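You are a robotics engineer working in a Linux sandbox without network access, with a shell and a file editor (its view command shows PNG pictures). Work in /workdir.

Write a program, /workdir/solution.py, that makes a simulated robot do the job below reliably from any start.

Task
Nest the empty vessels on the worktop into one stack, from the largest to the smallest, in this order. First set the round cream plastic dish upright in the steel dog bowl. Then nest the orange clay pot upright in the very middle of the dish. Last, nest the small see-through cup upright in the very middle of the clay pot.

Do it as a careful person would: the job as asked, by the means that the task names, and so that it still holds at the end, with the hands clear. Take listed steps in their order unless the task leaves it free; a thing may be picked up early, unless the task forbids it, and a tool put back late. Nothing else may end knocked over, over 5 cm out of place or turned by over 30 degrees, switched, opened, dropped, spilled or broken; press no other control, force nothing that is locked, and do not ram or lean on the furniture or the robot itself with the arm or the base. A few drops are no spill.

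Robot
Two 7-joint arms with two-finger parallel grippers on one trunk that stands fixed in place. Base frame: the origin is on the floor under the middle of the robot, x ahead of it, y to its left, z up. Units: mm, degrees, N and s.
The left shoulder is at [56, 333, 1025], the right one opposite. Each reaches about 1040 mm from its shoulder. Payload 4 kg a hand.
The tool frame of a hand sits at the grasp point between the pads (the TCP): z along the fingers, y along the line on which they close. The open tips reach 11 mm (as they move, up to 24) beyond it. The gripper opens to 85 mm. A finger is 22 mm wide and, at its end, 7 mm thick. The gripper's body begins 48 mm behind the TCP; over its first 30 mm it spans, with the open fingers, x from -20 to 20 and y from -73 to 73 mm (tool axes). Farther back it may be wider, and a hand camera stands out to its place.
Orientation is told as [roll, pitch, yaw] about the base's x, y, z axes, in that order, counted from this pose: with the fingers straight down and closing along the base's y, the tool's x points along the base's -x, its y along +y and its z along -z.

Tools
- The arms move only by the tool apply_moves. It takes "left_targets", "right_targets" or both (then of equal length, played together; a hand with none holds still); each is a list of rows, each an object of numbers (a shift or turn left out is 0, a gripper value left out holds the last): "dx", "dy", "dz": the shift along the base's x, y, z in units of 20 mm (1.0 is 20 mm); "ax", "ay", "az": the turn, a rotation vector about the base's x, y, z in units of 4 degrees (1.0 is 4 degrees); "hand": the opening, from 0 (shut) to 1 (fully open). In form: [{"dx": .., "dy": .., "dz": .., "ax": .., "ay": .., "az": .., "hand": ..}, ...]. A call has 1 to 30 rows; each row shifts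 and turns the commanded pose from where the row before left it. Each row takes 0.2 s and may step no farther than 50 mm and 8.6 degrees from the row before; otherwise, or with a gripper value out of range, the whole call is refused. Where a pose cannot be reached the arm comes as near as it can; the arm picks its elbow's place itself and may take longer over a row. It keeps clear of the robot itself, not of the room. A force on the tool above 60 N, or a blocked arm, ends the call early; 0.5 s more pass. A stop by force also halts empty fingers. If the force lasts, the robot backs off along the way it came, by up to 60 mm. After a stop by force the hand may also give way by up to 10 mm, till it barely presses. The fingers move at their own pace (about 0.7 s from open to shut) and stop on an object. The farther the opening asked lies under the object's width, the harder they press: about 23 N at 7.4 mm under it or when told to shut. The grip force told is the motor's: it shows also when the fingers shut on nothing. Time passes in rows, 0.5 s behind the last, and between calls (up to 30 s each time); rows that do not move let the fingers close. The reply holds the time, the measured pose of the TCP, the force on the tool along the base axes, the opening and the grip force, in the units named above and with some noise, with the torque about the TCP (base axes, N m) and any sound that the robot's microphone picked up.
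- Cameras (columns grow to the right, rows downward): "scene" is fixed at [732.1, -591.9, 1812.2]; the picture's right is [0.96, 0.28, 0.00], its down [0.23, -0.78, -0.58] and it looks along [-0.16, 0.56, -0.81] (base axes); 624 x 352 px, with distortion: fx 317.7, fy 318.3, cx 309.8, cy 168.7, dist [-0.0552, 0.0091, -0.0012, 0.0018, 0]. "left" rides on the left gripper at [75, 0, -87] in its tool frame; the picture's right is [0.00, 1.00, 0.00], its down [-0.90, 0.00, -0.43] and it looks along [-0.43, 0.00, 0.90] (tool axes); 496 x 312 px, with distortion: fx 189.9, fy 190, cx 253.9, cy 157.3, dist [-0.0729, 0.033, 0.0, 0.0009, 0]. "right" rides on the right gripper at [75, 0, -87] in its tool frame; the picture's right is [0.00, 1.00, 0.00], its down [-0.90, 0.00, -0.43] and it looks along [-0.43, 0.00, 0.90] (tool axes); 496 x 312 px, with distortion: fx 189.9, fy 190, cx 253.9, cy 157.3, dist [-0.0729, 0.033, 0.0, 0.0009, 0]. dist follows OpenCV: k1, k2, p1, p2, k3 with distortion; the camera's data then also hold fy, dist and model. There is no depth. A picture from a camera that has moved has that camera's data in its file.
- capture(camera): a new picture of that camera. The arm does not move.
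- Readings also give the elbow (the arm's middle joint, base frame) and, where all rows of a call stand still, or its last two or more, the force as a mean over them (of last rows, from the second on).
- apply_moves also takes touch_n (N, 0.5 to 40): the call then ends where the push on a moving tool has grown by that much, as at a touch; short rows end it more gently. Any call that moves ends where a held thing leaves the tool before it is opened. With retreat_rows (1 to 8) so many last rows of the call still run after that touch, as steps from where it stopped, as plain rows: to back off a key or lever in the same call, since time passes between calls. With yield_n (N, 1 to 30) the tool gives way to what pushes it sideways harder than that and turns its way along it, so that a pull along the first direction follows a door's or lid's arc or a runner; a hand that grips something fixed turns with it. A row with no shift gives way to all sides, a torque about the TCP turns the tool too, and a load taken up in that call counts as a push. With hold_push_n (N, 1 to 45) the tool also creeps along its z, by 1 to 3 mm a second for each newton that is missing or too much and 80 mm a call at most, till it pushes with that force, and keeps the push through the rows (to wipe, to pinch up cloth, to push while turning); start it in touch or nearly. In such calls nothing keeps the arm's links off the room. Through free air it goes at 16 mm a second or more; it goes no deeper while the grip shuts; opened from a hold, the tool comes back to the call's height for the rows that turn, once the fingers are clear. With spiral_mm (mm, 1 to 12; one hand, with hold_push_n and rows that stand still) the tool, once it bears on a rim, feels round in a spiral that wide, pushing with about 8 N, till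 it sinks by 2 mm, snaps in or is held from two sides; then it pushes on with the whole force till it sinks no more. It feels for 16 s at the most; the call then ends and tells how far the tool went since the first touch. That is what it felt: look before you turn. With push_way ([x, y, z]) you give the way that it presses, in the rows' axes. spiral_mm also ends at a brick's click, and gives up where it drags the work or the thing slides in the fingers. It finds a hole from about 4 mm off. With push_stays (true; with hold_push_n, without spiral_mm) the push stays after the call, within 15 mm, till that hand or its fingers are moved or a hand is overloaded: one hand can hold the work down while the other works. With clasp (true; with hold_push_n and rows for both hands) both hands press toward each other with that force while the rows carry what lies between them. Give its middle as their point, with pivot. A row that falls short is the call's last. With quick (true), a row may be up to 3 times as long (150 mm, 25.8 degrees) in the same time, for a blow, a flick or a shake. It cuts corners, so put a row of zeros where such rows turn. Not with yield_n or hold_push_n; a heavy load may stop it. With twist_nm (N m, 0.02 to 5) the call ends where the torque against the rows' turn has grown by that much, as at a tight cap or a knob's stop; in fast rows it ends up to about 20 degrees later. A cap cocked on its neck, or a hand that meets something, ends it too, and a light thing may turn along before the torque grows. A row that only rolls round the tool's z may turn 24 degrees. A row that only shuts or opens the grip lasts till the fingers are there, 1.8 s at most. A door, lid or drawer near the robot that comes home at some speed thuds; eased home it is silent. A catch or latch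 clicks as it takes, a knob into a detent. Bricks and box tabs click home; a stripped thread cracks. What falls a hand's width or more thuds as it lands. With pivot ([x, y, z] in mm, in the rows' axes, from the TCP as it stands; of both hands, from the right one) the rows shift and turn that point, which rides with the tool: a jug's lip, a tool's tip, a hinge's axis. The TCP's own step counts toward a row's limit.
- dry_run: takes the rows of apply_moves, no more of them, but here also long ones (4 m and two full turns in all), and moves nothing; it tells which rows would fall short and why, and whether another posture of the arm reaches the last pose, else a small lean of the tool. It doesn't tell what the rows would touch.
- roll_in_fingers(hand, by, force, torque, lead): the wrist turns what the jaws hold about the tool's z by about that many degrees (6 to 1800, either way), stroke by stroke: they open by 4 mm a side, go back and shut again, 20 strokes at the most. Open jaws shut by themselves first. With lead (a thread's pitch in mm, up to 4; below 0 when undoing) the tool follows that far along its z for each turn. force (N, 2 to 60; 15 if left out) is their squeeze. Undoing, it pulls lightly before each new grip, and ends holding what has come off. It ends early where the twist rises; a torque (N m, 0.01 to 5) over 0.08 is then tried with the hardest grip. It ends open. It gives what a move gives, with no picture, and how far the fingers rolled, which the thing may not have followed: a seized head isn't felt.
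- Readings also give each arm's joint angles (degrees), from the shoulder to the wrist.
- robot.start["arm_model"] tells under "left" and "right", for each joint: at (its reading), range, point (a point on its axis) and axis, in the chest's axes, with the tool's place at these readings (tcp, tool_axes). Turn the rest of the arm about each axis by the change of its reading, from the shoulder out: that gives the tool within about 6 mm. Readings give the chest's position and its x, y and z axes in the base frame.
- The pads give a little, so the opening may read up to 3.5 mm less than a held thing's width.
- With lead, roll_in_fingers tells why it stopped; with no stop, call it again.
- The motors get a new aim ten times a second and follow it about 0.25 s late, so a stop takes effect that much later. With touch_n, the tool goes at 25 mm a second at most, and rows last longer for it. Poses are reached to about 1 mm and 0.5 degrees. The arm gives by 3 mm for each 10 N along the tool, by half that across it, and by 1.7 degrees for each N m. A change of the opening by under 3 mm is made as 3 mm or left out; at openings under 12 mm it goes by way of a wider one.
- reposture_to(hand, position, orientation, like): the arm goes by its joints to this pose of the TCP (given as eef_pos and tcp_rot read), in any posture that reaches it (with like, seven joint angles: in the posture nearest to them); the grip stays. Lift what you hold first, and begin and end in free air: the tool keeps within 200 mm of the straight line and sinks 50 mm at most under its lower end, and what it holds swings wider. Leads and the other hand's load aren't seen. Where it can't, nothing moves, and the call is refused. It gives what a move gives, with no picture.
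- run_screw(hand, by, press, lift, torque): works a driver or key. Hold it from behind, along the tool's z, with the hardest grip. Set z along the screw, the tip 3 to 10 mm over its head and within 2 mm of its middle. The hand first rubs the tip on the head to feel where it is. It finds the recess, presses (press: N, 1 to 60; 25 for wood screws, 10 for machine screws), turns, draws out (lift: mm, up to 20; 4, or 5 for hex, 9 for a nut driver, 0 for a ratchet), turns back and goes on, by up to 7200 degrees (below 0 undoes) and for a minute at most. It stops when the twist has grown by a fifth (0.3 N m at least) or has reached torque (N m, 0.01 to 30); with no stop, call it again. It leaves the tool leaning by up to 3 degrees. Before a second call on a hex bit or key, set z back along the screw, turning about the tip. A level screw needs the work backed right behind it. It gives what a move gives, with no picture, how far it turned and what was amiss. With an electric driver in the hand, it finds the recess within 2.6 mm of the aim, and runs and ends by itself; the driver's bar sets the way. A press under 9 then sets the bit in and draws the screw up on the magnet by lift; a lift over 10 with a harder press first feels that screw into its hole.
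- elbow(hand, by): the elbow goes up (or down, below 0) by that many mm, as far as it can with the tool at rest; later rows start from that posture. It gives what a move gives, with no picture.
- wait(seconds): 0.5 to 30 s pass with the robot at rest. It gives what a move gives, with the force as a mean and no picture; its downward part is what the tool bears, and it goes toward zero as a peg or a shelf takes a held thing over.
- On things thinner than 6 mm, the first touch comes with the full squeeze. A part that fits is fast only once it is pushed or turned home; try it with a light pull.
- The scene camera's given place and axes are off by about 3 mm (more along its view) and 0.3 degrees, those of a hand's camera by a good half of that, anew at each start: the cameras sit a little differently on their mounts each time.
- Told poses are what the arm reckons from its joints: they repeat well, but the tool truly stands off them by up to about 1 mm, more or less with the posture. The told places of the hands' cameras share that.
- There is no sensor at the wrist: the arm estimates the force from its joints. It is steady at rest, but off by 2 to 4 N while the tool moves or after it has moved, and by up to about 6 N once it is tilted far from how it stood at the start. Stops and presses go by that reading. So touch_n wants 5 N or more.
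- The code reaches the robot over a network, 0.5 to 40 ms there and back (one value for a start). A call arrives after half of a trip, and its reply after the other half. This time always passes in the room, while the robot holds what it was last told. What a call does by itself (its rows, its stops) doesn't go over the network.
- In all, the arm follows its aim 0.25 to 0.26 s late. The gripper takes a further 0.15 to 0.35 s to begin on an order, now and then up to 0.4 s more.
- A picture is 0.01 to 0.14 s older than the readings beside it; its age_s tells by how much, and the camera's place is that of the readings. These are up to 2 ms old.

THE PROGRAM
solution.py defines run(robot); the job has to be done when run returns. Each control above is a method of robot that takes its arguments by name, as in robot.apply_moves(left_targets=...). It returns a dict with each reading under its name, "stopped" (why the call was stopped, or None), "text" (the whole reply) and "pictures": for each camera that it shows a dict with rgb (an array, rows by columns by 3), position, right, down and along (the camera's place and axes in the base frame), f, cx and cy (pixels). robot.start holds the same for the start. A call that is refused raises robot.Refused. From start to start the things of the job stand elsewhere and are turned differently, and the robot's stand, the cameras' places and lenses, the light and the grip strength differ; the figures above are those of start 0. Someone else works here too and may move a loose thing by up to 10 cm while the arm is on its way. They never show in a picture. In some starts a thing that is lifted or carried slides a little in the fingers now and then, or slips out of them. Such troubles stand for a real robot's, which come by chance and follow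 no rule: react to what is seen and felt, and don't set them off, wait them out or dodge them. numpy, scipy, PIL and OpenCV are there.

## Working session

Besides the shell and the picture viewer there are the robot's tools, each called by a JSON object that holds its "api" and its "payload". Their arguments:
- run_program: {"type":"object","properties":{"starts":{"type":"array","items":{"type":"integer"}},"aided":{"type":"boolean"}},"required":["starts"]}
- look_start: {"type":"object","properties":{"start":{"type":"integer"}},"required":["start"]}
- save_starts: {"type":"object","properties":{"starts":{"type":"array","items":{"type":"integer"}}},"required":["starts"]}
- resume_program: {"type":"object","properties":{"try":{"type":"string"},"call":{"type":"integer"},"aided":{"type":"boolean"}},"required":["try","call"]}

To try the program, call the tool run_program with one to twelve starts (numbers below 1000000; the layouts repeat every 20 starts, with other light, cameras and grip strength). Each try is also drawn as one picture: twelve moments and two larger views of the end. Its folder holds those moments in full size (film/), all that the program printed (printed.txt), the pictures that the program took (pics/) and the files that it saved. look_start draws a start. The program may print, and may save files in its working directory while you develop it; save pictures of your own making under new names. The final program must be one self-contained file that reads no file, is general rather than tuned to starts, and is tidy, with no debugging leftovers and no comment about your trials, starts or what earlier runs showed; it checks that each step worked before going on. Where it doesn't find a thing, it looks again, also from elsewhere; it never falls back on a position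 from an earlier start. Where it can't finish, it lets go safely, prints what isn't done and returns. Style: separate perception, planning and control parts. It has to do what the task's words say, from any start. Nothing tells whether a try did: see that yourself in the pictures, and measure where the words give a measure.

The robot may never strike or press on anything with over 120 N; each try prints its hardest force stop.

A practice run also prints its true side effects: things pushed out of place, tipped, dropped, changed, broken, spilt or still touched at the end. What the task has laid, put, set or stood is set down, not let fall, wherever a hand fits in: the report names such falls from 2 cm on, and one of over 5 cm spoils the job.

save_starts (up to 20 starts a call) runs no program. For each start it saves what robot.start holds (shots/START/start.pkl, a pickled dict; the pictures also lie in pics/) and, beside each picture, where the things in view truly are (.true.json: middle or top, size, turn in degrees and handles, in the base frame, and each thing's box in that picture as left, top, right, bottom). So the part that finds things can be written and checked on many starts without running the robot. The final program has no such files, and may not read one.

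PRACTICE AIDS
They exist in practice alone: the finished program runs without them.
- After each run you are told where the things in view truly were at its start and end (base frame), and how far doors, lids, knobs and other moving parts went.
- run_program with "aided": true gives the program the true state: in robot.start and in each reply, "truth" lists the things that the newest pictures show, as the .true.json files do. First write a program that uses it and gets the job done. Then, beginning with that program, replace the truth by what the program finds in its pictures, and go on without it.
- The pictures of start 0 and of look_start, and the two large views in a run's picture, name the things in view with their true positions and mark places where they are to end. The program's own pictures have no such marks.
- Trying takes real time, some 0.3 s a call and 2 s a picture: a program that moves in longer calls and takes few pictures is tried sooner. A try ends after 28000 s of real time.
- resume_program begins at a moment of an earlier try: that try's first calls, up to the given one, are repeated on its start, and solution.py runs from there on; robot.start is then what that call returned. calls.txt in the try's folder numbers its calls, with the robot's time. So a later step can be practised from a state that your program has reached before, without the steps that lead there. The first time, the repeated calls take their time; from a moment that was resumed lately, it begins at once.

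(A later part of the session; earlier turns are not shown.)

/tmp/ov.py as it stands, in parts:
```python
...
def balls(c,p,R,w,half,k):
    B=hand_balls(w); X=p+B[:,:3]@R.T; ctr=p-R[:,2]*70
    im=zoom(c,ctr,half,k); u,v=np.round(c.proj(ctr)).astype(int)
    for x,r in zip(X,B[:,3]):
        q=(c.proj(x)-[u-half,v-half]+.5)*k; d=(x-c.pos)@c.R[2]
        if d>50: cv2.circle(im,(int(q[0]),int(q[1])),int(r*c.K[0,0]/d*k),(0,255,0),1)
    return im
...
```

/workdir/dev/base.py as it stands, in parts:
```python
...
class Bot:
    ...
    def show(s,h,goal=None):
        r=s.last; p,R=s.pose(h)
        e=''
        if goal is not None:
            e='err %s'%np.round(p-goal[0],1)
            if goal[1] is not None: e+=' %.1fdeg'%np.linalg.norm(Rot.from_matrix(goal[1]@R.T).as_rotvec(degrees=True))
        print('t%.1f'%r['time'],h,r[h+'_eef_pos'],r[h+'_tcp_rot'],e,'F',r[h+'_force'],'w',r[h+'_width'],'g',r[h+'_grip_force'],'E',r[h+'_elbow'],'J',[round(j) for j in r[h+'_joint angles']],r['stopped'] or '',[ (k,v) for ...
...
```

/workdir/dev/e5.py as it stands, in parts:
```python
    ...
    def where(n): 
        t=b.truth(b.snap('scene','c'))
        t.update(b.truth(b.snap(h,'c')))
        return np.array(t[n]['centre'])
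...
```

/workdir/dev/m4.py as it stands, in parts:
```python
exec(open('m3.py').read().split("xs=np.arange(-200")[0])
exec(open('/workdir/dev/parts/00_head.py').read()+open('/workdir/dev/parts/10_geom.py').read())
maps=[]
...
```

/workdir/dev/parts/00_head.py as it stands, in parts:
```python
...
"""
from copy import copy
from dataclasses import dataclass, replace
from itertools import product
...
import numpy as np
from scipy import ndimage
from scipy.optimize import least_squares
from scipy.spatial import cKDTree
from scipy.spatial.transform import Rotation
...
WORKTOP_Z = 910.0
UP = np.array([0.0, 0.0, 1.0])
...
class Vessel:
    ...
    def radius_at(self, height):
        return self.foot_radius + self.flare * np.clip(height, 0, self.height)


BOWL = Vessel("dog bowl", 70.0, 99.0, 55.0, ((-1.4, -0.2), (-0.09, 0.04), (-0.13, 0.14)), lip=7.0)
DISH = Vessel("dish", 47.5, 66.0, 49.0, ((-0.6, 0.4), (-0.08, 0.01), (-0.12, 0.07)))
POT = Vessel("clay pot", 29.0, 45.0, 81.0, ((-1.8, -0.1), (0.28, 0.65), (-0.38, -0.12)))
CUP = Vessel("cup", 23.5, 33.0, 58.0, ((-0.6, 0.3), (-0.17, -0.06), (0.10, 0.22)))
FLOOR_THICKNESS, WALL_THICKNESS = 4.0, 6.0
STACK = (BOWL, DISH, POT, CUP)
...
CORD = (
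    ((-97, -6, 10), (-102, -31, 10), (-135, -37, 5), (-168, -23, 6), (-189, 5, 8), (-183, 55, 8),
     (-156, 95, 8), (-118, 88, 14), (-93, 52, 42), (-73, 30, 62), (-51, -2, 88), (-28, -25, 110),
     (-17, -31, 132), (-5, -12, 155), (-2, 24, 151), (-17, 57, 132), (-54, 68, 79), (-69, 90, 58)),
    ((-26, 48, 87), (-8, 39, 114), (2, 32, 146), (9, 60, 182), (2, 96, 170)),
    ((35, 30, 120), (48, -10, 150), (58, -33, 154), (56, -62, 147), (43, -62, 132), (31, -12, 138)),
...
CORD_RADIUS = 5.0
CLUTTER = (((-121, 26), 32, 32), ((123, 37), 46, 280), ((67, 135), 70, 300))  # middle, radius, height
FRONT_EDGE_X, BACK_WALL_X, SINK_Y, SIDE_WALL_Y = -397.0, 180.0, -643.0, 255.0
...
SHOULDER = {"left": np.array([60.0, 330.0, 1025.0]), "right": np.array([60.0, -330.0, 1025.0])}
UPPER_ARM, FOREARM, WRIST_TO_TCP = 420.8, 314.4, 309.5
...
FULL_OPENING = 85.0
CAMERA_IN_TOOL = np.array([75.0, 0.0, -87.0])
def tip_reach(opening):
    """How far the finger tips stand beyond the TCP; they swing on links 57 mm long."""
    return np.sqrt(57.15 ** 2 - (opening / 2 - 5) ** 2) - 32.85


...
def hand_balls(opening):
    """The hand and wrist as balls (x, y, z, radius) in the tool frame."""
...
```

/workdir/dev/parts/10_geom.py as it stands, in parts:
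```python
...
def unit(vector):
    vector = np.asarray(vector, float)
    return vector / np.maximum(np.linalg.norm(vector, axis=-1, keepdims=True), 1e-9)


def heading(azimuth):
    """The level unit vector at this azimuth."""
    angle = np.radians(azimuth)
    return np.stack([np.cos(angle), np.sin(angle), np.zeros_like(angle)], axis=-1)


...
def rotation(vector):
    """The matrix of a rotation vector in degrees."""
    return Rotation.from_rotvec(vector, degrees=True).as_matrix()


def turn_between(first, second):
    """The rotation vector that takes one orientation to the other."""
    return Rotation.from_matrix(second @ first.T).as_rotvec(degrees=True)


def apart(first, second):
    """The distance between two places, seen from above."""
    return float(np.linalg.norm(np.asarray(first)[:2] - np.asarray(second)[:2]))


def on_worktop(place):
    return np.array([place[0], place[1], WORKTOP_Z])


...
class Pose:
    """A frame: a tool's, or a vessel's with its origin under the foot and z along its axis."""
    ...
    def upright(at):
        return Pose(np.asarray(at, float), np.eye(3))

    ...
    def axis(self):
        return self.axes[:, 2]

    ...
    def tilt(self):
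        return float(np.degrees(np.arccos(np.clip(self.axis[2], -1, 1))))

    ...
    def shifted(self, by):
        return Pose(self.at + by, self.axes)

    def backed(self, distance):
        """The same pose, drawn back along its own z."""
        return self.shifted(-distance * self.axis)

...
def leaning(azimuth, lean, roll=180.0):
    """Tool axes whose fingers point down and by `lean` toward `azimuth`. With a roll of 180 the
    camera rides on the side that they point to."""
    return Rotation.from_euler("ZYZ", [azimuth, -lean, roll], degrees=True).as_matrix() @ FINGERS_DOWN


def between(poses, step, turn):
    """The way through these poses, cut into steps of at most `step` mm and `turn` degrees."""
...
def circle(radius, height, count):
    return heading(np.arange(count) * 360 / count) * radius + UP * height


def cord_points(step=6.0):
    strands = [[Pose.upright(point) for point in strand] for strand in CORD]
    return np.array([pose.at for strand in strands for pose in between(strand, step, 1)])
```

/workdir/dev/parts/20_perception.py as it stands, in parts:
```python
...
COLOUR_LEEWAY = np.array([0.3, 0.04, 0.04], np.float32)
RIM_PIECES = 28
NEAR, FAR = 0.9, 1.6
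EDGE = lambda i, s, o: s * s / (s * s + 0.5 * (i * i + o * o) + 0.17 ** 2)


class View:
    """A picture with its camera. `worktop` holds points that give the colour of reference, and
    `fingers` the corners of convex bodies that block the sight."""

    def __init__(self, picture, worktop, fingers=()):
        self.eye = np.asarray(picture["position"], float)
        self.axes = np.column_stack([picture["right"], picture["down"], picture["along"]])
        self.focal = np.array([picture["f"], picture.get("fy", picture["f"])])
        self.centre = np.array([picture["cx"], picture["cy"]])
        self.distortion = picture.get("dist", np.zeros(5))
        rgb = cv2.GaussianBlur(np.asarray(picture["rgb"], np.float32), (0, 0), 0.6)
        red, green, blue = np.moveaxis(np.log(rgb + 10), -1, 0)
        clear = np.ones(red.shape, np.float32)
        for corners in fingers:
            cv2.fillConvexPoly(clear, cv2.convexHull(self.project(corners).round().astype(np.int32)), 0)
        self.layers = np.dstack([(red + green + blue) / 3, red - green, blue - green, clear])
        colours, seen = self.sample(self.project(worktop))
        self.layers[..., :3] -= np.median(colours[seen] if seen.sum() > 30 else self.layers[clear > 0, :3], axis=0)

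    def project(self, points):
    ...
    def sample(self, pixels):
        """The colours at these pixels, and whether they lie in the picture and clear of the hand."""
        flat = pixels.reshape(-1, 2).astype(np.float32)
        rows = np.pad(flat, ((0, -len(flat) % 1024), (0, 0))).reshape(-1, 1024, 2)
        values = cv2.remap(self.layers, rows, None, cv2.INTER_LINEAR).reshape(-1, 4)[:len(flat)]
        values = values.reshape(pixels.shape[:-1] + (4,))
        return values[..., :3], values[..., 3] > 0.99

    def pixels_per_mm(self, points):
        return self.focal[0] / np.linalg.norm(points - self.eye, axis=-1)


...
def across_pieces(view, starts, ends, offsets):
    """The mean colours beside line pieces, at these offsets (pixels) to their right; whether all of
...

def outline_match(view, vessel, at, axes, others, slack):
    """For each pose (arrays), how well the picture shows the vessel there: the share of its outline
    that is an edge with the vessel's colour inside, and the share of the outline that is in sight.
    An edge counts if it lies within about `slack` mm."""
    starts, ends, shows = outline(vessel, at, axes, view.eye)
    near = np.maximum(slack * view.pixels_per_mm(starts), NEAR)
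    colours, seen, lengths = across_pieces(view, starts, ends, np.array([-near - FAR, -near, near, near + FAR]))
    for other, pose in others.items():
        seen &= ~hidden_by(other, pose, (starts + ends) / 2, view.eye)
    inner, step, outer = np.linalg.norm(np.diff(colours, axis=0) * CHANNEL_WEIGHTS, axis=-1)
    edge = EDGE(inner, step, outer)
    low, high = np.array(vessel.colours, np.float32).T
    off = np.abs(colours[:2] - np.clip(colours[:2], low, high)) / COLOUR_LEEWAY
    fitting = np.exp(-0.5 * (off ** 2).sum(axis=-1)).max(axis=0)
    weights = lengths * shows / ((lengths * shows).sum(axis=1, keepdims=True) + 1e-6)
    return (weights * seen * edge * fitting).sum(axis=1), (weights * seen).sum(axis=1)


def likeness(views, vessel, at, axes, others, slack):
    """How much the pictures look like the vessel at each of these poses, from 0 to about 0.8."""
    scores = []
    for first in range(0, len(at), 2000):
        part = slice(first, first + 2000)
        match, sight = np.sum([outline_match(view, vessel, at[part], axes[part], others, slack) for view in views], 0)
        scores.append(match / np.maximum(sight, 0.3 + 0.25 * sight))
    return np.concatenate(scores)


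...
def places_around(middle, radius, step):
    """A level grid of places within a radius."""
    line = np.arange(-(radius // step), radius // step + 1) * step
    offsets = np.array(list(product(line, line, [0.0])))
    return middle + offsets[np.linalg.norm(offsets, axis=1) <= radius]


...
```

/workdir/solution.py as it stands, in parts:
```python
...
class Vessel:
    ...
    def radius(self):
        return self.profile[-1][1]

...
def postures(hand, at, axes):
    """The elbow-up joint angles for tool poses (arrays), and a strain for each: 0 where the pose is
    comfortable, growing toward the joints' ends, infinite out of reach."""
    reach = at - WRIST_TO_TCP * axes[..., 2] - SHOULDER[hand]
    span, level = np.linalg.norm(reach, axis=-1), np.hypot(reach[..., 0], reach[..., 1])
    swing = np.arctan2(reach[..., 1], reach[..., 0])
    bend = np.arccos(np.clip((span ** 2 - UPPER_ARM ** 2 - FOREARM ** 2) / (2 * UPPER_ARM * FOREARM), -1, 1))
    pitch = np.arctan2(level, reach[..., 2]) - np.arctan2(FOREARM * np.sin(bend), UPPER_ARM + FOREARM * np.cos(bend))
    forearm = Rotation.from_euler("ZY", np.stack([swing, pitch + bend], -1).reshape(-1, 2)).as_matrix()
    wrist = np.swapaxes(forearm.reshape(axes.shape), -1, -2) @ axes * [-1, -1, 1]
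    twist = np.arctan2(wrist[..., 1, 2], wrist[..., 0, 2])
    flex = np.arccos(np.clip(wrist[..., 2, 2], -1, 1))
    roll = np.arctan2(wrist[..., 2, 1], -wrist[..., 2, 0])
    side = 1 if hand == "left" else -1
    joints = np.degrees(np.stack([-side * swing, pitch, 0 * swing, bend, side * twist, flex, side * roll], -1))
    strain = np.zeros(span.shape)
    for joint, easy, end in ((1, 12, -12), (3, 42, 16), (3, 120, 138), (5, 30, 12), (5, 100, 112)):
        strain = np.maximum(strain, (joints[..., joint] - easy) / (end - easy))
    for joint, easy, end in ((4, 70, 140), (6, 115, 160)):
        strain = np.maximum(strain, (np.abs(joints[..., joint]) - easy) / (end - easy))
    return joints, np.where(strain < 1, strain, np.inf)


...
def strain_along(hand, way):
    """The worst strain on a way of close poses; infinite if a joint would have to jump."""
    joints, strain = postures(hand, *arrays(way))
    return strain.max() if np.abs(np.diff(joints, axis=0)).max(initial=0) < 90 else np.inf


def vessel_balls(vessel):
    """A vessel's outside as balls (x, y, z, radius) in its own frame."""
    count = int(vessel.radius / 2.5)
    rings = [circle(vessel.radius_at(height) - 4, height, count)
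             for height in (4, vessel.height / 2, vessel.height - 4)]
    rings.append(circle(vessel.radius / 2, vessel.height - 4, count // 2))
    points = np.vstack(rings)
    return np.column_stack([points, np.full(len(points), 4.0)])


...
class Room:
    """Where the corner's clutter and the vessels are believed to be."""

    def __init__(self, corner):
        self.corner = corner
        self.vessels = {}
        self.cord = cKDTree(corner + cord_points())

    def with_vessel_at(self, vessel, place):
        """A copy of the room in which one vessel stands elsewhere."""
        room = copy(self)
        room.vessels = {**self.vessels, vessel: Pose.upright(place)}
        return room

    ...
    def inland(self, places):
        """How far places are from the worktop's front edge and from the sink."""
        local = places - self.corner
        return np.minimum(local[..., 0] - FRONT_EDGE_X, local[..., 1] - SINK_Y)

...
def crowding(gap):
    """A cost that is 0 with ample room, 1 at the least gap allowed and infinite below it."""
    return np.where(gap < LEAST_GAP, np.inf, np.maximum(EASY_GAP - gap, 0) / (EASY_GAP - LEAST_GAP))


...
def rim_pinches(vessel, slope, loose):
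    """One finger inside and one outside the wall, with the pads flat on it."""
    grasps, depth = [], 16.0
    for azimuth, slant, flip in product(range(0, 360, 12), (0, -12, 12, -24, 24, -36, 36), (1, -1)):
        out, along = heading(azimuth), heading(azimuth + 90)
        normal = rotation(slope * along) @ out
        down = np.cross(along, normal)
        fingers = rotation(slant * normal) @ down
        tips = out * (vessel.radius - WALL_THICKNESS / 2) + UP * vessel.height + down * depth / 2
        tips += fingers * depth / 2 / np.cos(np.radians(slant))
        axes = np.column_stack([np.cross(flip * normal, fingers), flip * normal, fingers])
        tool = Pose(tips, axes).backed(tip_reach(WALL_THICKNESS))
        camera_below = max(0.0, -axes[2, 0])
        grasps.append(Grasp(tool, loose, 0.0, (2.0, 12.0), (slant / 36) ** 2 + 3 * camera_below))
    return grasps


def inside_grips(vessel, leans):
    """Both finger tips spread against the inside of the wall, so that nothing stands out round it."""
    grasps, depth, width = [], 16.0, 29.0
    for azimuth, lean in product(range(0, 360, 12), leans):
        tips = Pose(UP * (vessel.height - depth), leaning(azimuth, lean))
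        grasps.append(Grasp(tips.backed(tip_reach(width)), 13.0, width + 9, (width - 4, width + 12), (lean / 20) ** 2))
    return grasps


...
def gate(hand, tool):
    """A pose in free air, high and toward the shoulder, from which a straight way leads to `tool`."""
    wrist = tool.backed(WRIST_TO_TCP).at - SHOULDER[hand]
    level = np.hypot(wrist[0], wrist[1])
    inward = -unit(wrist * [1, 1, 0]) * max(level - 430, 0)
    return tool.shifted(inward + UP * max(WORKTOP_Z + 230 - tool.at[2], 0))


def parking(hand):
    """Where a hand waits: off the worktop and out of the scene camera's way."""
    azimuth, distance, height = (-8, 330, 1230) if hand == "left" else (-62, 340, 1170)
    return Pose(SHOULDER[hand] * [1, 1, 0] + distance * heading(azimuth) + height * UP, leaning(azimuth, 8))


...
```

```bash
cd /workdir/dev && cp -r parts parts_v1 && cat > parts/15_room.py <<'E'
def arrays(poses):
    return np.array([pose.at for pose in poses]), np.array([pose.axes for pose in poses])


def alike(axes, places):
    """The same axes for each of these places."""
    return np.broadcast_to(axes, places.shape + (3,))


def places_around(middle, radius, step):
    """A level grid of places within a radius."""
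    line = np.arange(-(radius // step), radius // step + 1) * step
    offsets = np.array(list(product(line, line, [0.0])))
    return middle + offsets[np.linalg.norm(offsets, axis=1) <= radius]


def vessel_balls(vessel):
    """A vessel's outside as balls (x, y, z, radius) in its own frame."""
    count = int(vessel.radius / 2.5)
    points = np.vstack([circle(vessel.radius_at(height) - 4, height, count)
                        for height in np.linspace(4, vessel.height - 4, 4)])
    return np.column_stack([points, np.full(len(points), 4.0)])


def distance_to_vessel(vessel, local):
    """The distance from points in a vessel's frame to its wall or floor."""
    half = WALL_THICKNESS / 2
    heel = np.array([vessel.foot_radius - half, half])
    wall = np.array([vessel.radius - half, vessel.height - half]) - heel
    flat = np.stack([np.hypot(local[..., 0], local[..., 1]), local[..., 2]], -1) - heel
    to_wall = np.linalg.norm(flat - np.clip(flat @ wall / (wall @ wall), 0, 1)[..., None] * wall, axis=-1)
    return np.minimum(to_wall, np.hypot(np.maximum(flat[..., 0], 0), flat[..., 1])) - half


class Room:
    """Where the corner's clutter and the vessels are believed to be."""

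    def __init__(self, corner):
        self.corner = corner
        self.vessels = {}

    def with_vessel_at(self, vessel, place):
        """A copy of the room in which one vessel stands elsewhere."""
        room = Room(self.corner)
        room.vessels = {**self.vessels, vessel: Pose.upright(place)}
        return room

    def besides(self, vessel):
        return {other: pose for other, pose in self.vessels.items() if other is not vessel}

    def is_in_bowl(self, vessel):
        return apart(vessel.middle(self.vessels[vessel]), self.vessels[BOWL].at) < BOWL.radius

    def stack_top(self, without):
        """The height of the highest rim of the bowl and of what is in it, but for one vessel."""
        return max(pose.at[2] + vessel.height for vessel, pose in self.besides(without).items()
                   if self.is_in_bowl(vessel))

    def clutter_gap(self, points):
        """How far points are from the walls and from the things in the corner."""
        local = points - self.corner
        x, y, z = np.moveaxis(local, -1, 0)
        cord = np.minimum(CORD_TREE.query(local, distance_upper_bound=90)[0], 90) - CORD_RADIUS
        things = [np.maximum(np.hypot(x - mx, y - my) - radius, z - height) for (mx, my), radius, height in CLUTTER]
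        return np.min([BACK_WALL_X - x, SIDE_WALL_Y - y, cord, *things], axis=0)

    def gap(self, at, axes, balls, without, worktop=True):
        """For each pose (arrays), the least gap between balls that ride with it and all but one vessel."""
        points = at[..., None, :] + balls[:, :3] @ np.swapaxes(axes, -1, -2)
        gaps = [self.clutter_gap(points)] + ([points[..., 2] - WORKTOP_Z + 6] if worktop else [])
        gaps += [distance_to_vessel(vessel, (points - pose.at) @ pose.axes)
                 for vessel, pose in self.besides(without).items()]
        return (np.min(gaps, axis=0) - balls[:, 3]).min(axis=-1)

    def vessel_gap(self, vessel, at, axes):
        return self.gap(at, axes, vessel_balls(vessel), vessel, worktop=False)

    def lifting_gaps(self, vessel, places):
        """The gaps round a vessel that stands at these places, as it is lifted straight up."""
        at = places[..., None, :] + np.arange(0, 81, 20)[:, None] * UP
        return self.vessel_gap(vessel, at, alike(np.eye(3), at))

    def inland(self, places):
        """How far places are from the worktop's front edge and from the sink."""
        local = places - self.corner
        return np.minimum(local[..., 0] - FRONT_EDGE_X, local[..., 1] - SINK_Y)

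    def worktop(self, step):
        """A grid of places all over the worktop."""
        along, across = np.arange(FRONT_EDGE_X, BACK_WALL_X, step), np.arange(SINK_Y, SIDE_WALL_Y, step)
        return self.corner + np.array(list(product(along, across, [0.0])))

    def free_places(self, vessel):
        """Places with room to set a vessel down and take it again, the nearest to it first."""
        places = self.worktop(30)
        places = places[self.inland(places) > vessel.radius + 35]
        places = places[self.lifting_gaps(vessel, places).min(axis=-1) > 35]
        return sorted(places, key=lambda place: apart(place, self.vessels[vessel].at))


E
python3 - <<'E'
p='parts/10_geom.py'; s=open(p).read()
i=s.index("def cord_points")
s=s[:i]+'''def cord_pieces(length):
    """The starts and ends of short pieces of the cord, measured from the corner."""
    strands = [between([Pose.upright(point) for point in strand], length, 1) for strand in CORD]
    return np.array([(start.at, end.at) for strand in strands for start, end in zip(strand, strand[1:])])


CORD_TREE = cKDTree(cord_pieces(6.0).reshape(-1, 3))


'''
open(p,'w').write(s)
p='parts/00_head.py'; s=open(p).read()
s=s.replace('''        return self.foot_radius + self.flare * np.clip(height, 0, self.height)
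''','''        return self.foot_radius + self.flare * np.clip(height, 0, self.height)

    def middle(self, pose):
        return pose.at + pose.axis * self.height / 2
''').replace("from copy import copy\n","").replace("from scipy import ndimage\nfrom scipy.optimize import least_squares\n","")
open(p,'w').write(s)

p='parts/20_perception.py'; s=open(p).read()
s=s.replace('''RIM_PIECES = 28
NEAR, FAR = 0.9, 1.6
EDGE = lambda i, s, o: s * s / (s * s + 0.5 * (i * i + o * o) + 0.17 ** 2)
''','''WHITENESS = np.array([1.0, -1.0, 2.0], np.float32)
RIM_PIECES = 28
FAINT_EDGE = 0.17                      # a step in colour that counts as half an edge
LIKELY, SURE = 0.4, 0.5                # likenesses to find a thing anew, and to seek no further
STILL_THERE = 0.24                     # the likeness that confirms a thing where it was believed
AHEAD = np.array(list(product(range(450, 850, 12), range(-350, 300, 12), [WORKTOP_Z])))
''')
s=s.replace('''    """A picture with its camera. `worktop` holds points that give the colour of reference, and
    `fingers` the corners of convex bodies that block the sight."""

    def __init__(self, picture, worktop, fingers=()):''','''    """A picture with its camera. Its colours are taken relative to the worktop ahead of the robot.
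    `fingers` holds the corners of convex bodies that block the sight."""

    def __init__(self, picture, fingers=()):''').replace("self.project(worktop)","self.project(AHEAD)")
s=s.replace('''    near = np.maximum(slack * view.pixels_per_mm(starts), NEAR)
    colours, seen, lengths = across_pieces(view, starts, ends, np.array([-near - FAR, -near, near, near + FAR]))
''','''    near = np.maximum(slack * view.pixels_per_mm(starts), 0.9)
    colours, seen, lengths = across_pieces(view, starts, ends, np.array([-near - 1.6, -near, near, near + 1.6]))
''')
s=s.replace('''    edge = EDGE(inner, step, outer)
    low, high = np.array(vessel.colours, np.float32).T
    off = np.abs(colours[:2] - np.clip(colours[:2], low, high)) / COLOUR_LEEWAY
    fitting = np.exp(-0.5 * (off ** 2).sum(axis=-1)).max(axis=0)
''','''    edge = step ** 2 / (step ** 2 + (inner ** 2 + outer ** 2) / 2 + FAINT_EDGE ** 2)
    fitting = colour_fit(vessel, colours[:2]).max(axis=0)
''')
s=s.replace('''def outline_match(''','''def colour_fit(vessel, colours):
    low, high = np.array(vessel.colours, np.float32).T
    return np.exp(-0.5 * (((colours - np.clip(colours, low, high)) / COLOUR_LEEWAY) ** 2).sum(axis=-1))


def outline_match(''')
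i=s.index("def likeness(")
s=s[:i]+'''def likeness(view, vessel, at, axes, others, slack):
    """How much the picture looks like the vessel at each of these poses, from 0 to about 0.8."""
    scores = []
    for first in range(0, len(at), 2000):
        match, sight = outline_match(view, vessel, at[first:first + 2000], axes[first:first + 2000], others, slack)
        scores.append(match / np.maximum(sight, 0.3 + 0.25 * sight))
    return np.concatenate(scores)


def share_in_sight(view, vessel, pose, others):
    return float(outline_match(view, vessel, pose.at[None], pose.axes[None], others, 1.0)[1][0])


@dataclass(frozen=True)
class Fit:
    likeness: float
    pose: Pose = None


def best(fits):
    return max(fits, key=lambda fit: fit.likeness, default=Fit(0.0))


# The ways in which a pose may be varied: shifts and turns, one to a row.
SLIDING = np.eye(6)[[0, 1]]
ROLLING = np.eye(6)[[0, 1, 5]]
TUMBLING = np.eye(6)


def refine(view, vessel, pose, others, freedoms):
    """The pose nearby that fits the picture best. It turns about the rim's middle."""
    grid = np.array(list(product((0, -1, 1), repeat=len(freedoms)))) @ freedoms
    for step in (3.0, 1.5, 0.7, 0.3):
        for _ in range(5):
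            axes = rotation(step * grid[:, 3:]) @ pose.axes
            at = pose.at + step * grid[:, :3] + vessel.height * (pose.axis - axes[..., 2])
            scores = likeness(view, vessel, at, axes, others, step)
            k = scores.argmax()
            pose = Pose(at[k], axes[k])
            if k == 0:
                break
    return Fit(float(scores[k]), pose)


def search(view, vessel, at, axes, others, slack, freedoms=SLIDING):
    """The best fit that the most likely of these poses (arrays) lead to."""
    if len(at) == 0:
        return Fit(0.0)
    scores, rims, fits = likeness(view, vessel, at, axes, others, slack), at + vessel.height * axes[..., 2], []
    for _ in range(4):
        k = scores.argmax()
        fits.append(refine(view, vessel, Pose(at[k], axes[k]), others, freedoms))
        scores[np.linalg.norm(at - at[k], axis=1) + np.linalg.norm(rims - rims[k], axis=1) < 5 * slack] = 0
    return best(fits)


def search_around(view, vessel, pose, others, radius):
    """The best fit within a radius of a pose, at its height and tilt."""
    places = places_around(pose.at, radius, 4)
    freedoms = SLIDING if pose.tilt < TIPPED else ROLLING
    return search(view, vessel, places, alike(pose.axes, places), others, 2.5, freedoms)


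def track(view, room, vessel):
    """The vessel's pose, near where it was believed or as far off as someone may have moved it;
    None if it does not show there."""
    pose, others = room.vessels[vessel], room.besides(vessel)
    near = search_around(view, vessel, pose, others, 24)
    if near.likeness < SURE:
        far = search_around(view, vessel, pose, others, 130)
        if far.likeness > max(LIKELY, near.likeness + 0.15):
            return far.pose
    return near.pose if near.likeness > STILL_THERE else None


def track_held(view, room, vessel):
    """The pose of a vessel that the hand holds and that may have slid down a little; or None."""
    pose, others = room.vessels[vessel], room.besides(vessel)
    fits = [search_around(view, vessel, pose.shifted(-slide * UP), others, 12) for slide in (0, 6, 12)]
    fit = best(replace(fit, likeness=fit.likeness - 0.1 * k) for k, fit in enumerate(fits))
    return fit.pose if fit.likeness > STILL_THERE else None


def open_places(room, vessel, step):
    """The places of the worktop where a vessel could be, for all that the clutter and the bowl take."""
    places = room.worktop(step)
    places = places[room.clutter_gap(places + 20 * UP) > vessel.foot_radius / 2]
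    if vessel is not BOWL:
        places = places[np.linalg.norm(places - room.vessels[BOWL].at, axis=1) > BOWL.foot_radius + vessel.foot_radius]
    return places


def find_standing(view, room, vessel):
    places = open_places(room, vessel, 7)
    return search(view, vessel, places, alike(np.eye(3), places), room.besides(vessel), 4.0)


def find_tipped(view, room, vessel, middles, tilts, freedoms):
    """The best fit of a vessel with its middle at one of these points and with one of these tilts."""
    colours, seen = view.sample(view.project(middles))
    middles = middles[seen & (colour_fit(vessel, colours) > 0.3)]
    turns = Rotation.from_euler("ZY", list(product(range(0, 360, 15), tilts)), degrees=True).as_matrix()
    at = middles[:, None] - turns[..., 2] * vessel.height / 2
    axes = np.broadcast_to(turns, at.shape + (3,))
    return search(view, vessel, at.reshape(-1, 3), axes.reshape(-1, 3, 3), room.besides(vessel), 4.0, freedoms)


def find_lying(view, room, vessel):
    slope = np.arctan(vessel.flare)
    middles = open_places(room, vessel, 8) + UP * vessel.radius_at(vessel.height / 2) * np.cos(slope)
    return find_tipped(view, room, vessel, middles, [90 - np.degrees(slope)], ROLLING)


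def find_askew_in_bowl(view, room, vessel):
    levels = [places_around(room.vessels[BOWL].at + height * UP, 80, 9) for height in range(35, 101, 13)]
    return find_tipped(view, room, vessel, np.vstack(levels), range(15, 106, 15), TUMBLING)


def find_on_worktop(view, room, vessel):
    standing = find_standing(view, room, vessel)
    if standing.likeness > SURE or vessel.height < 1.5 * vessel.radius:
        return standing
    return best([standing, find_lying(view, room, vessel)])


def find_nested(view, room, vessel, below):
    """The best fit of a vessel that stands on the floor of another."""
    floor = room.vessels[below].at + FLOOR_THICKNESS * UP
    return search_around(view, vessel, Pose.upright(floor), room.besides(vessel), 20)


def cord_likeness(view, corners, slack):
    """For each place of the corner, how much of the cord shows as a white line where it would run."""
    starts, ends = np.moveaxis(corners[:, None, None] + cord_pieces(24.0), 2, 0)
    scale = view.pixels_per_mm(starts)
    beside, core = (CORD_RADIUS + slack) * scale + 1, 0.4 * CORD_RADIUS * scale
    colours, seen, _ = across_pieces(view, starts, ends, np.array([-beside, -core, core, beside]))
    whiteness = colours @ WHITENESS
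    ridge = np.tanh((whiteness[1:3].mean(axis=0) - whiteness[[0, 3]]) / 0.25)
    return ((ridge.min(axis=0) + ridge.mean(axis=0)) / 2 * seen).mean(axis=1)


def find_corner(view, middle, radius):
    """Where the corner lies, within a radius of a place; None if the cord does not show."""
    for reach, step in ((radius, 6), (9, 3), (3, 1)):
        corners = places_around(middle, reach, step)
        scores = cord_likeness(view, corners, min(step, 4))
        middle = corners[scores.argmax()]
    return middle if scores.max() > LIKELY else None


'''
open(p,'w').write(s)
E
sed -i 's/^FLOOR_THICKNESS, WALL_THICKNESS = 4.0, 6.0$/FLOOR_THICKNESS, WALL_THICKNESS = 4.0, 6.0\nTIPPED = 10.0  # a vessel tilted by more than this is not standing/' parts/00_head.py
cat > parts/30_plan.py <<'E'
# ----------------------------------------------------------------------------------------------
# Planning
# ----------------------------------------------------------------------------------------------

LEAST_GAP = 5.0          # no plan comes nearer than this to anything
EASY_GAP = 22.0          # plans that keep this much room count as equally safe
APPROACH = 45.0          # the last two stretches into a grasp, along the fingers, are this long
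LIFT = 24.0              # vessels are carried this high over the worktop
HOVER = 14.0             # room between a carried vessel's foot and the rims below it
LOW = 15.0               # the last look before setting down is taken from this height


def other_hand(hand):
    return "left" if hand == "right" else "right"


def parking(hand):
    """Where a hand waits: off the worktop and out of the scene camera's way."""
    azimuth, distance, height = (8, 280, 1280) if hand == "left" else (-62, 340, 1170)
    return Pose(SHOULDER[hand] * [1, 1, 0] + distance * heading(azimuth) + height * UP, leaning(azimuth, 8))


def gate(hand, tool):
    """A pose in free air, high and toward the shoulder, from which a straight way leads to `tool`."""
    wrist = tool.backed(WRIST_TO_TCP).at - SHOULDER[hand]
    level = np.hypot(wrist[0], wrist[1])
    inward = -unit(wrist * [1, 1, 0]) * max(level - 430, 0)
    return tool.shifted(inward + UP * max(WORKTOP_Z + 230 - tool.at[2], 0))


def postures(hand, at, axes):
    """The elbow-up joint angles for tool poses (arrays), and a strain for each: 0 where the pose is
    comfortable, growing toward the joints' ends and the parked hand, infinite out of reach."""
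    wrist_at = at - WRIST_TO_TCP * axes[..., 2]
    reach = wrist_at - SHOULDER[hand]
    span, level = np.linalg.norm(reach, axis=-1), np.hypot(reach[..., 0], reach[..., 1])
    swing = np.arctan2(reach[..., 1], reach[..., 0])
    bend = np.arccos(np.clip((span ** 2 - UPPER_ARM ** 2 - FOREARM ** 2) / (2 * UPPER_ARM * FOREARM), -1, 1))
    pitch = np.arctan2(level, reach[..., 2]) - np.arctan2(FOREARM * np.sin(bend), UPPER_ARM + FOREARM * np.cos(bend))
    forearm = Rotation.from_euler("ZY", np.stack([swing, pitch + bend], -1).reshape(-1, 2)).as_matrix()
    wrist = np.swapaxes(forearm.reshape(axes.shape), -1, -2) @ axes * [-1, -1, 1]
    twist = np.arctan2(wrist[..., 1, 2], wrist[..., 0, 2])
    flex = np.arccos(np.clip(wrist[..., 2, 2], -1, 1))
    roll = np.arctan2(wrist[..., 2, 1], -wrist[..., 2, 0])
    side = 1 if hand == "left" else -1
    joints = np.degrees(np.stack([-side * swing, pitch, 0 * swing, bend, side * twist, flex, side * roll], -1))
    parked = parking(other_hand(hand)).at
    to_parked = np.minimum(*(np.linalg.norm((point - parked)[..., :2], axis=-1) for point in (at, wrist_at)))
    strain = np.maximum((300 - to_parked) / 110, 0)
    for joint, easy, end in ((1, 12, -12), (3, 42, 16), (3, 120, 138), (5, 30, 12), (5, 100, 112)):
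        strain = np.maximum(strain, (joints[..., joint] - easy) / (end - easy))
    for joint, easy, end in ((4, 70, 140), (6, 115, 160)):
        strain = np.maximum(strain, (np.abs(joints[..., joint]) - easy) / (end - easy))
    return joints, np.where(strain < 1, strain, np.inf)


def strain_along(hand, way):
    """The worst strain on a way of close poses; infinite if a joint would have to jump."""
    joints, strain = postures(hand, *arrays(way))
    return strain.max() if np.abs(np.diff(joints, axis=0)).max(initial=0) < 90 else np.inf


def crowding(gap):
    """A cost that is 0 with ample room, 1 at the least gap allowed and infinite below it."""
    return np.where(gap < LEAST_GAP, np.inf, np.maximum(EASY_GAP - gap, 0) / (EASY_GAP - LEAST_GAP))


def entry_ways(at, axes):
    """The straight ways into tool poses (arrays), with the steps along the first axis."""
    steps = np.array([at - back * axes[..., 2] for back in np.linspace(0, 2 * APPROACH, 7)])
    return steps, alike(axes, steps)


def entry_gap(room, vessel, at, axes, opening):
    return room.gap(*entry_ways(at, axes), hand_balls(opening), vessel).min(axis=0)


def plan_look(room, target, distance, slant=0):
    """A hand and its pose from which the camera looks down on a point, as near to `slant` degrees
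    from the upright as may be; None if neither gets there."""
    ray = rotation([0, -10, 0]) @ UP
    options = []
    for hand, azimuth, lean in product(SHOULDER, range(0, 360, 15), (0, 12, 24, 36)):
        axes = leaning(azimuth, lean + 10)
        tool = Pose(target - axes @ (distance * ray + CAMERA_IN_TOOL), axes)
        cost = strain_along(hand, [gate(hand, tool), tool]) ** 2 + (abs(lean - slant) / 12) ** 2
        if np.isfinite(cost):
            options.append((cost + crowding(room.gap(tool.at, axes, hand_balls(FULL_OPENING), None) - 25), hand, tool))
    cost, hand, tool = min(options, key=lambda option: option[0], default=(np.inf, None, None))
    return (hand, tool) if np.isfinite(cost) else None


@dataclass(frozen=True)
class Grasp:
    """A way to hold a vessel: the tool in the vessel's frame, the openings to come with, to hold with
    and to let go with, the widths that a good hold reads, and how much it is disliked."""
    tool: Pose
    loose: float
    tight: float
    release: float
    widths: tuple
    cost: float


def rim_pinches(vessel, slope, depth, slants):
    """One finger inside and one outside the wall, with the pads flat on it."""
    grasps = []
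    for azimuth, slant, flip in product(range(0, 360, 12), slants, (1, -1)):
        out, along = heading(azimuth), heading(azimuth + 90)
        normal = rotation(slope * along) @ out
        down = np.cross(along, normal)
        fingers = rotation(slant * normal) @ down
        tips = out * (vessel.radius - WALL_THICKNESS / 2) + UP * vessel.height + down * depth / 2
        tips += fingers * depth / 2 / np.cos(np.radians(slant))
        axes = np.column_stack([np.cross(flip * normal, fingers), flip * normal, fingers])
        tool = Pose(tips, axes).backed(tip_reach(WALL_THICKNESS))
        camera_below = max(0.0, -axes[2, 0])
        grasps.append(Grasp(tool, 26.0, 0.0, 18.0, (2.0, 14.0), (slant / 36) ** 2 + 3 * camera_below))
    return grasps


def inside_grips(vessel, leans):
    """Both finger tips spread against the inside of the wall, so that nothing stands out round it."""
    grasps, depth, width = [], 16.0, 29.0
    for azimuth, lean in product(range(0, 360, 12), leans):
        tool = Pose(UP * (vessel.height - depth), leaning(azimuth, lean)).backed(tip_reach(width))
        grasps.append(Grasp(tool, 13.0, width + 9, 13.0, (width - 4, width + 12), (lean / 20) ** 2))
    return grasps


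def grasps_for(vessel, tipped, nesting):
    slants = range(-48, 49, 12) if tipped else range(-36, 37, 12)
    if vessel is not CUP:
        return rim_pinches(DISH, 20, 18, slants) if vessel is DISH else rim_pinches(POT, 0, 16, slants)
    return inside_grips(CUP, range(0, 19 if nesting else 37, 6)) + (rim_pinches(CUP, 8, 14, slants) if tipped else [])


@dataclass(frozen=True)
class Transfer:
    """Taking a vessel with one hand, turning it by `turn` about the upright on its way and setting it
    down at `rest`, which may be on the floor of the vessel `below`."""
    vessel: Vessel
    hand: str
    grasp: Grasp
    turn: float
    rest: np.ndarray
    below: Vessel = None


def floor_of(room, vessel):
    return room.vessels[vessel].at + FLOOR_THICKNESS * UP


def hover_over(room, vessel, place):
    """The point over a place of the vessel's foot from which it is free to go sideways."""
    if apart(place, room.vessels[BOWL].at) < BOWL.radius:
        return np.append(place[:2], max(room.stack_top(vessel) + HOVER, place[2] + LOW))
    return place + LIFT * UP


def carry_ways(start, goal):
    """Ways from one pose of a vessel to another, as corner poses, the lowest and shortest first."""
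    ahead = on_worktop(goal.at) - on_worktop(start.at)
    length, vector = np.linalg.norm(ahead), turn_between(start.axes, goal.axes)
    low, high = sorted((start.at[2], goal.at[2]))
    for cruise, detour in product((low, high, high + 30, high + 60), (0, 60, -60, 130, -130)):
        middle = np.append((start.at + goal.at)[:2] / 2, cruise) + detour * np.cross(UP, unit(ahead))
        ends = []
        for end in (start.at, goal.at):
            beside = end + unit((middle - end) * [1, 1, 0]) * min(180, apart(middle, end)) * (end[2] > cruise)
            ends.append([end, beside, np.append(beside[:2], cruise)])
        for climb_aside in ((True, False) if length > 180 else (False,)):
            places = ends[0] + [middle] * (climb_aside or detour != 0) + ends[1][::-1]
            run = np.cumsum([0] + [np.linalg.norm(b - a) + 1e-6 for a, b in zip(places, places[1:])])
            yield [Pose(at, rotation(part * vector) @ start.axes) for at, part in zip(places, run / run[-1])]
E
echo
```

```text
(no output)
```

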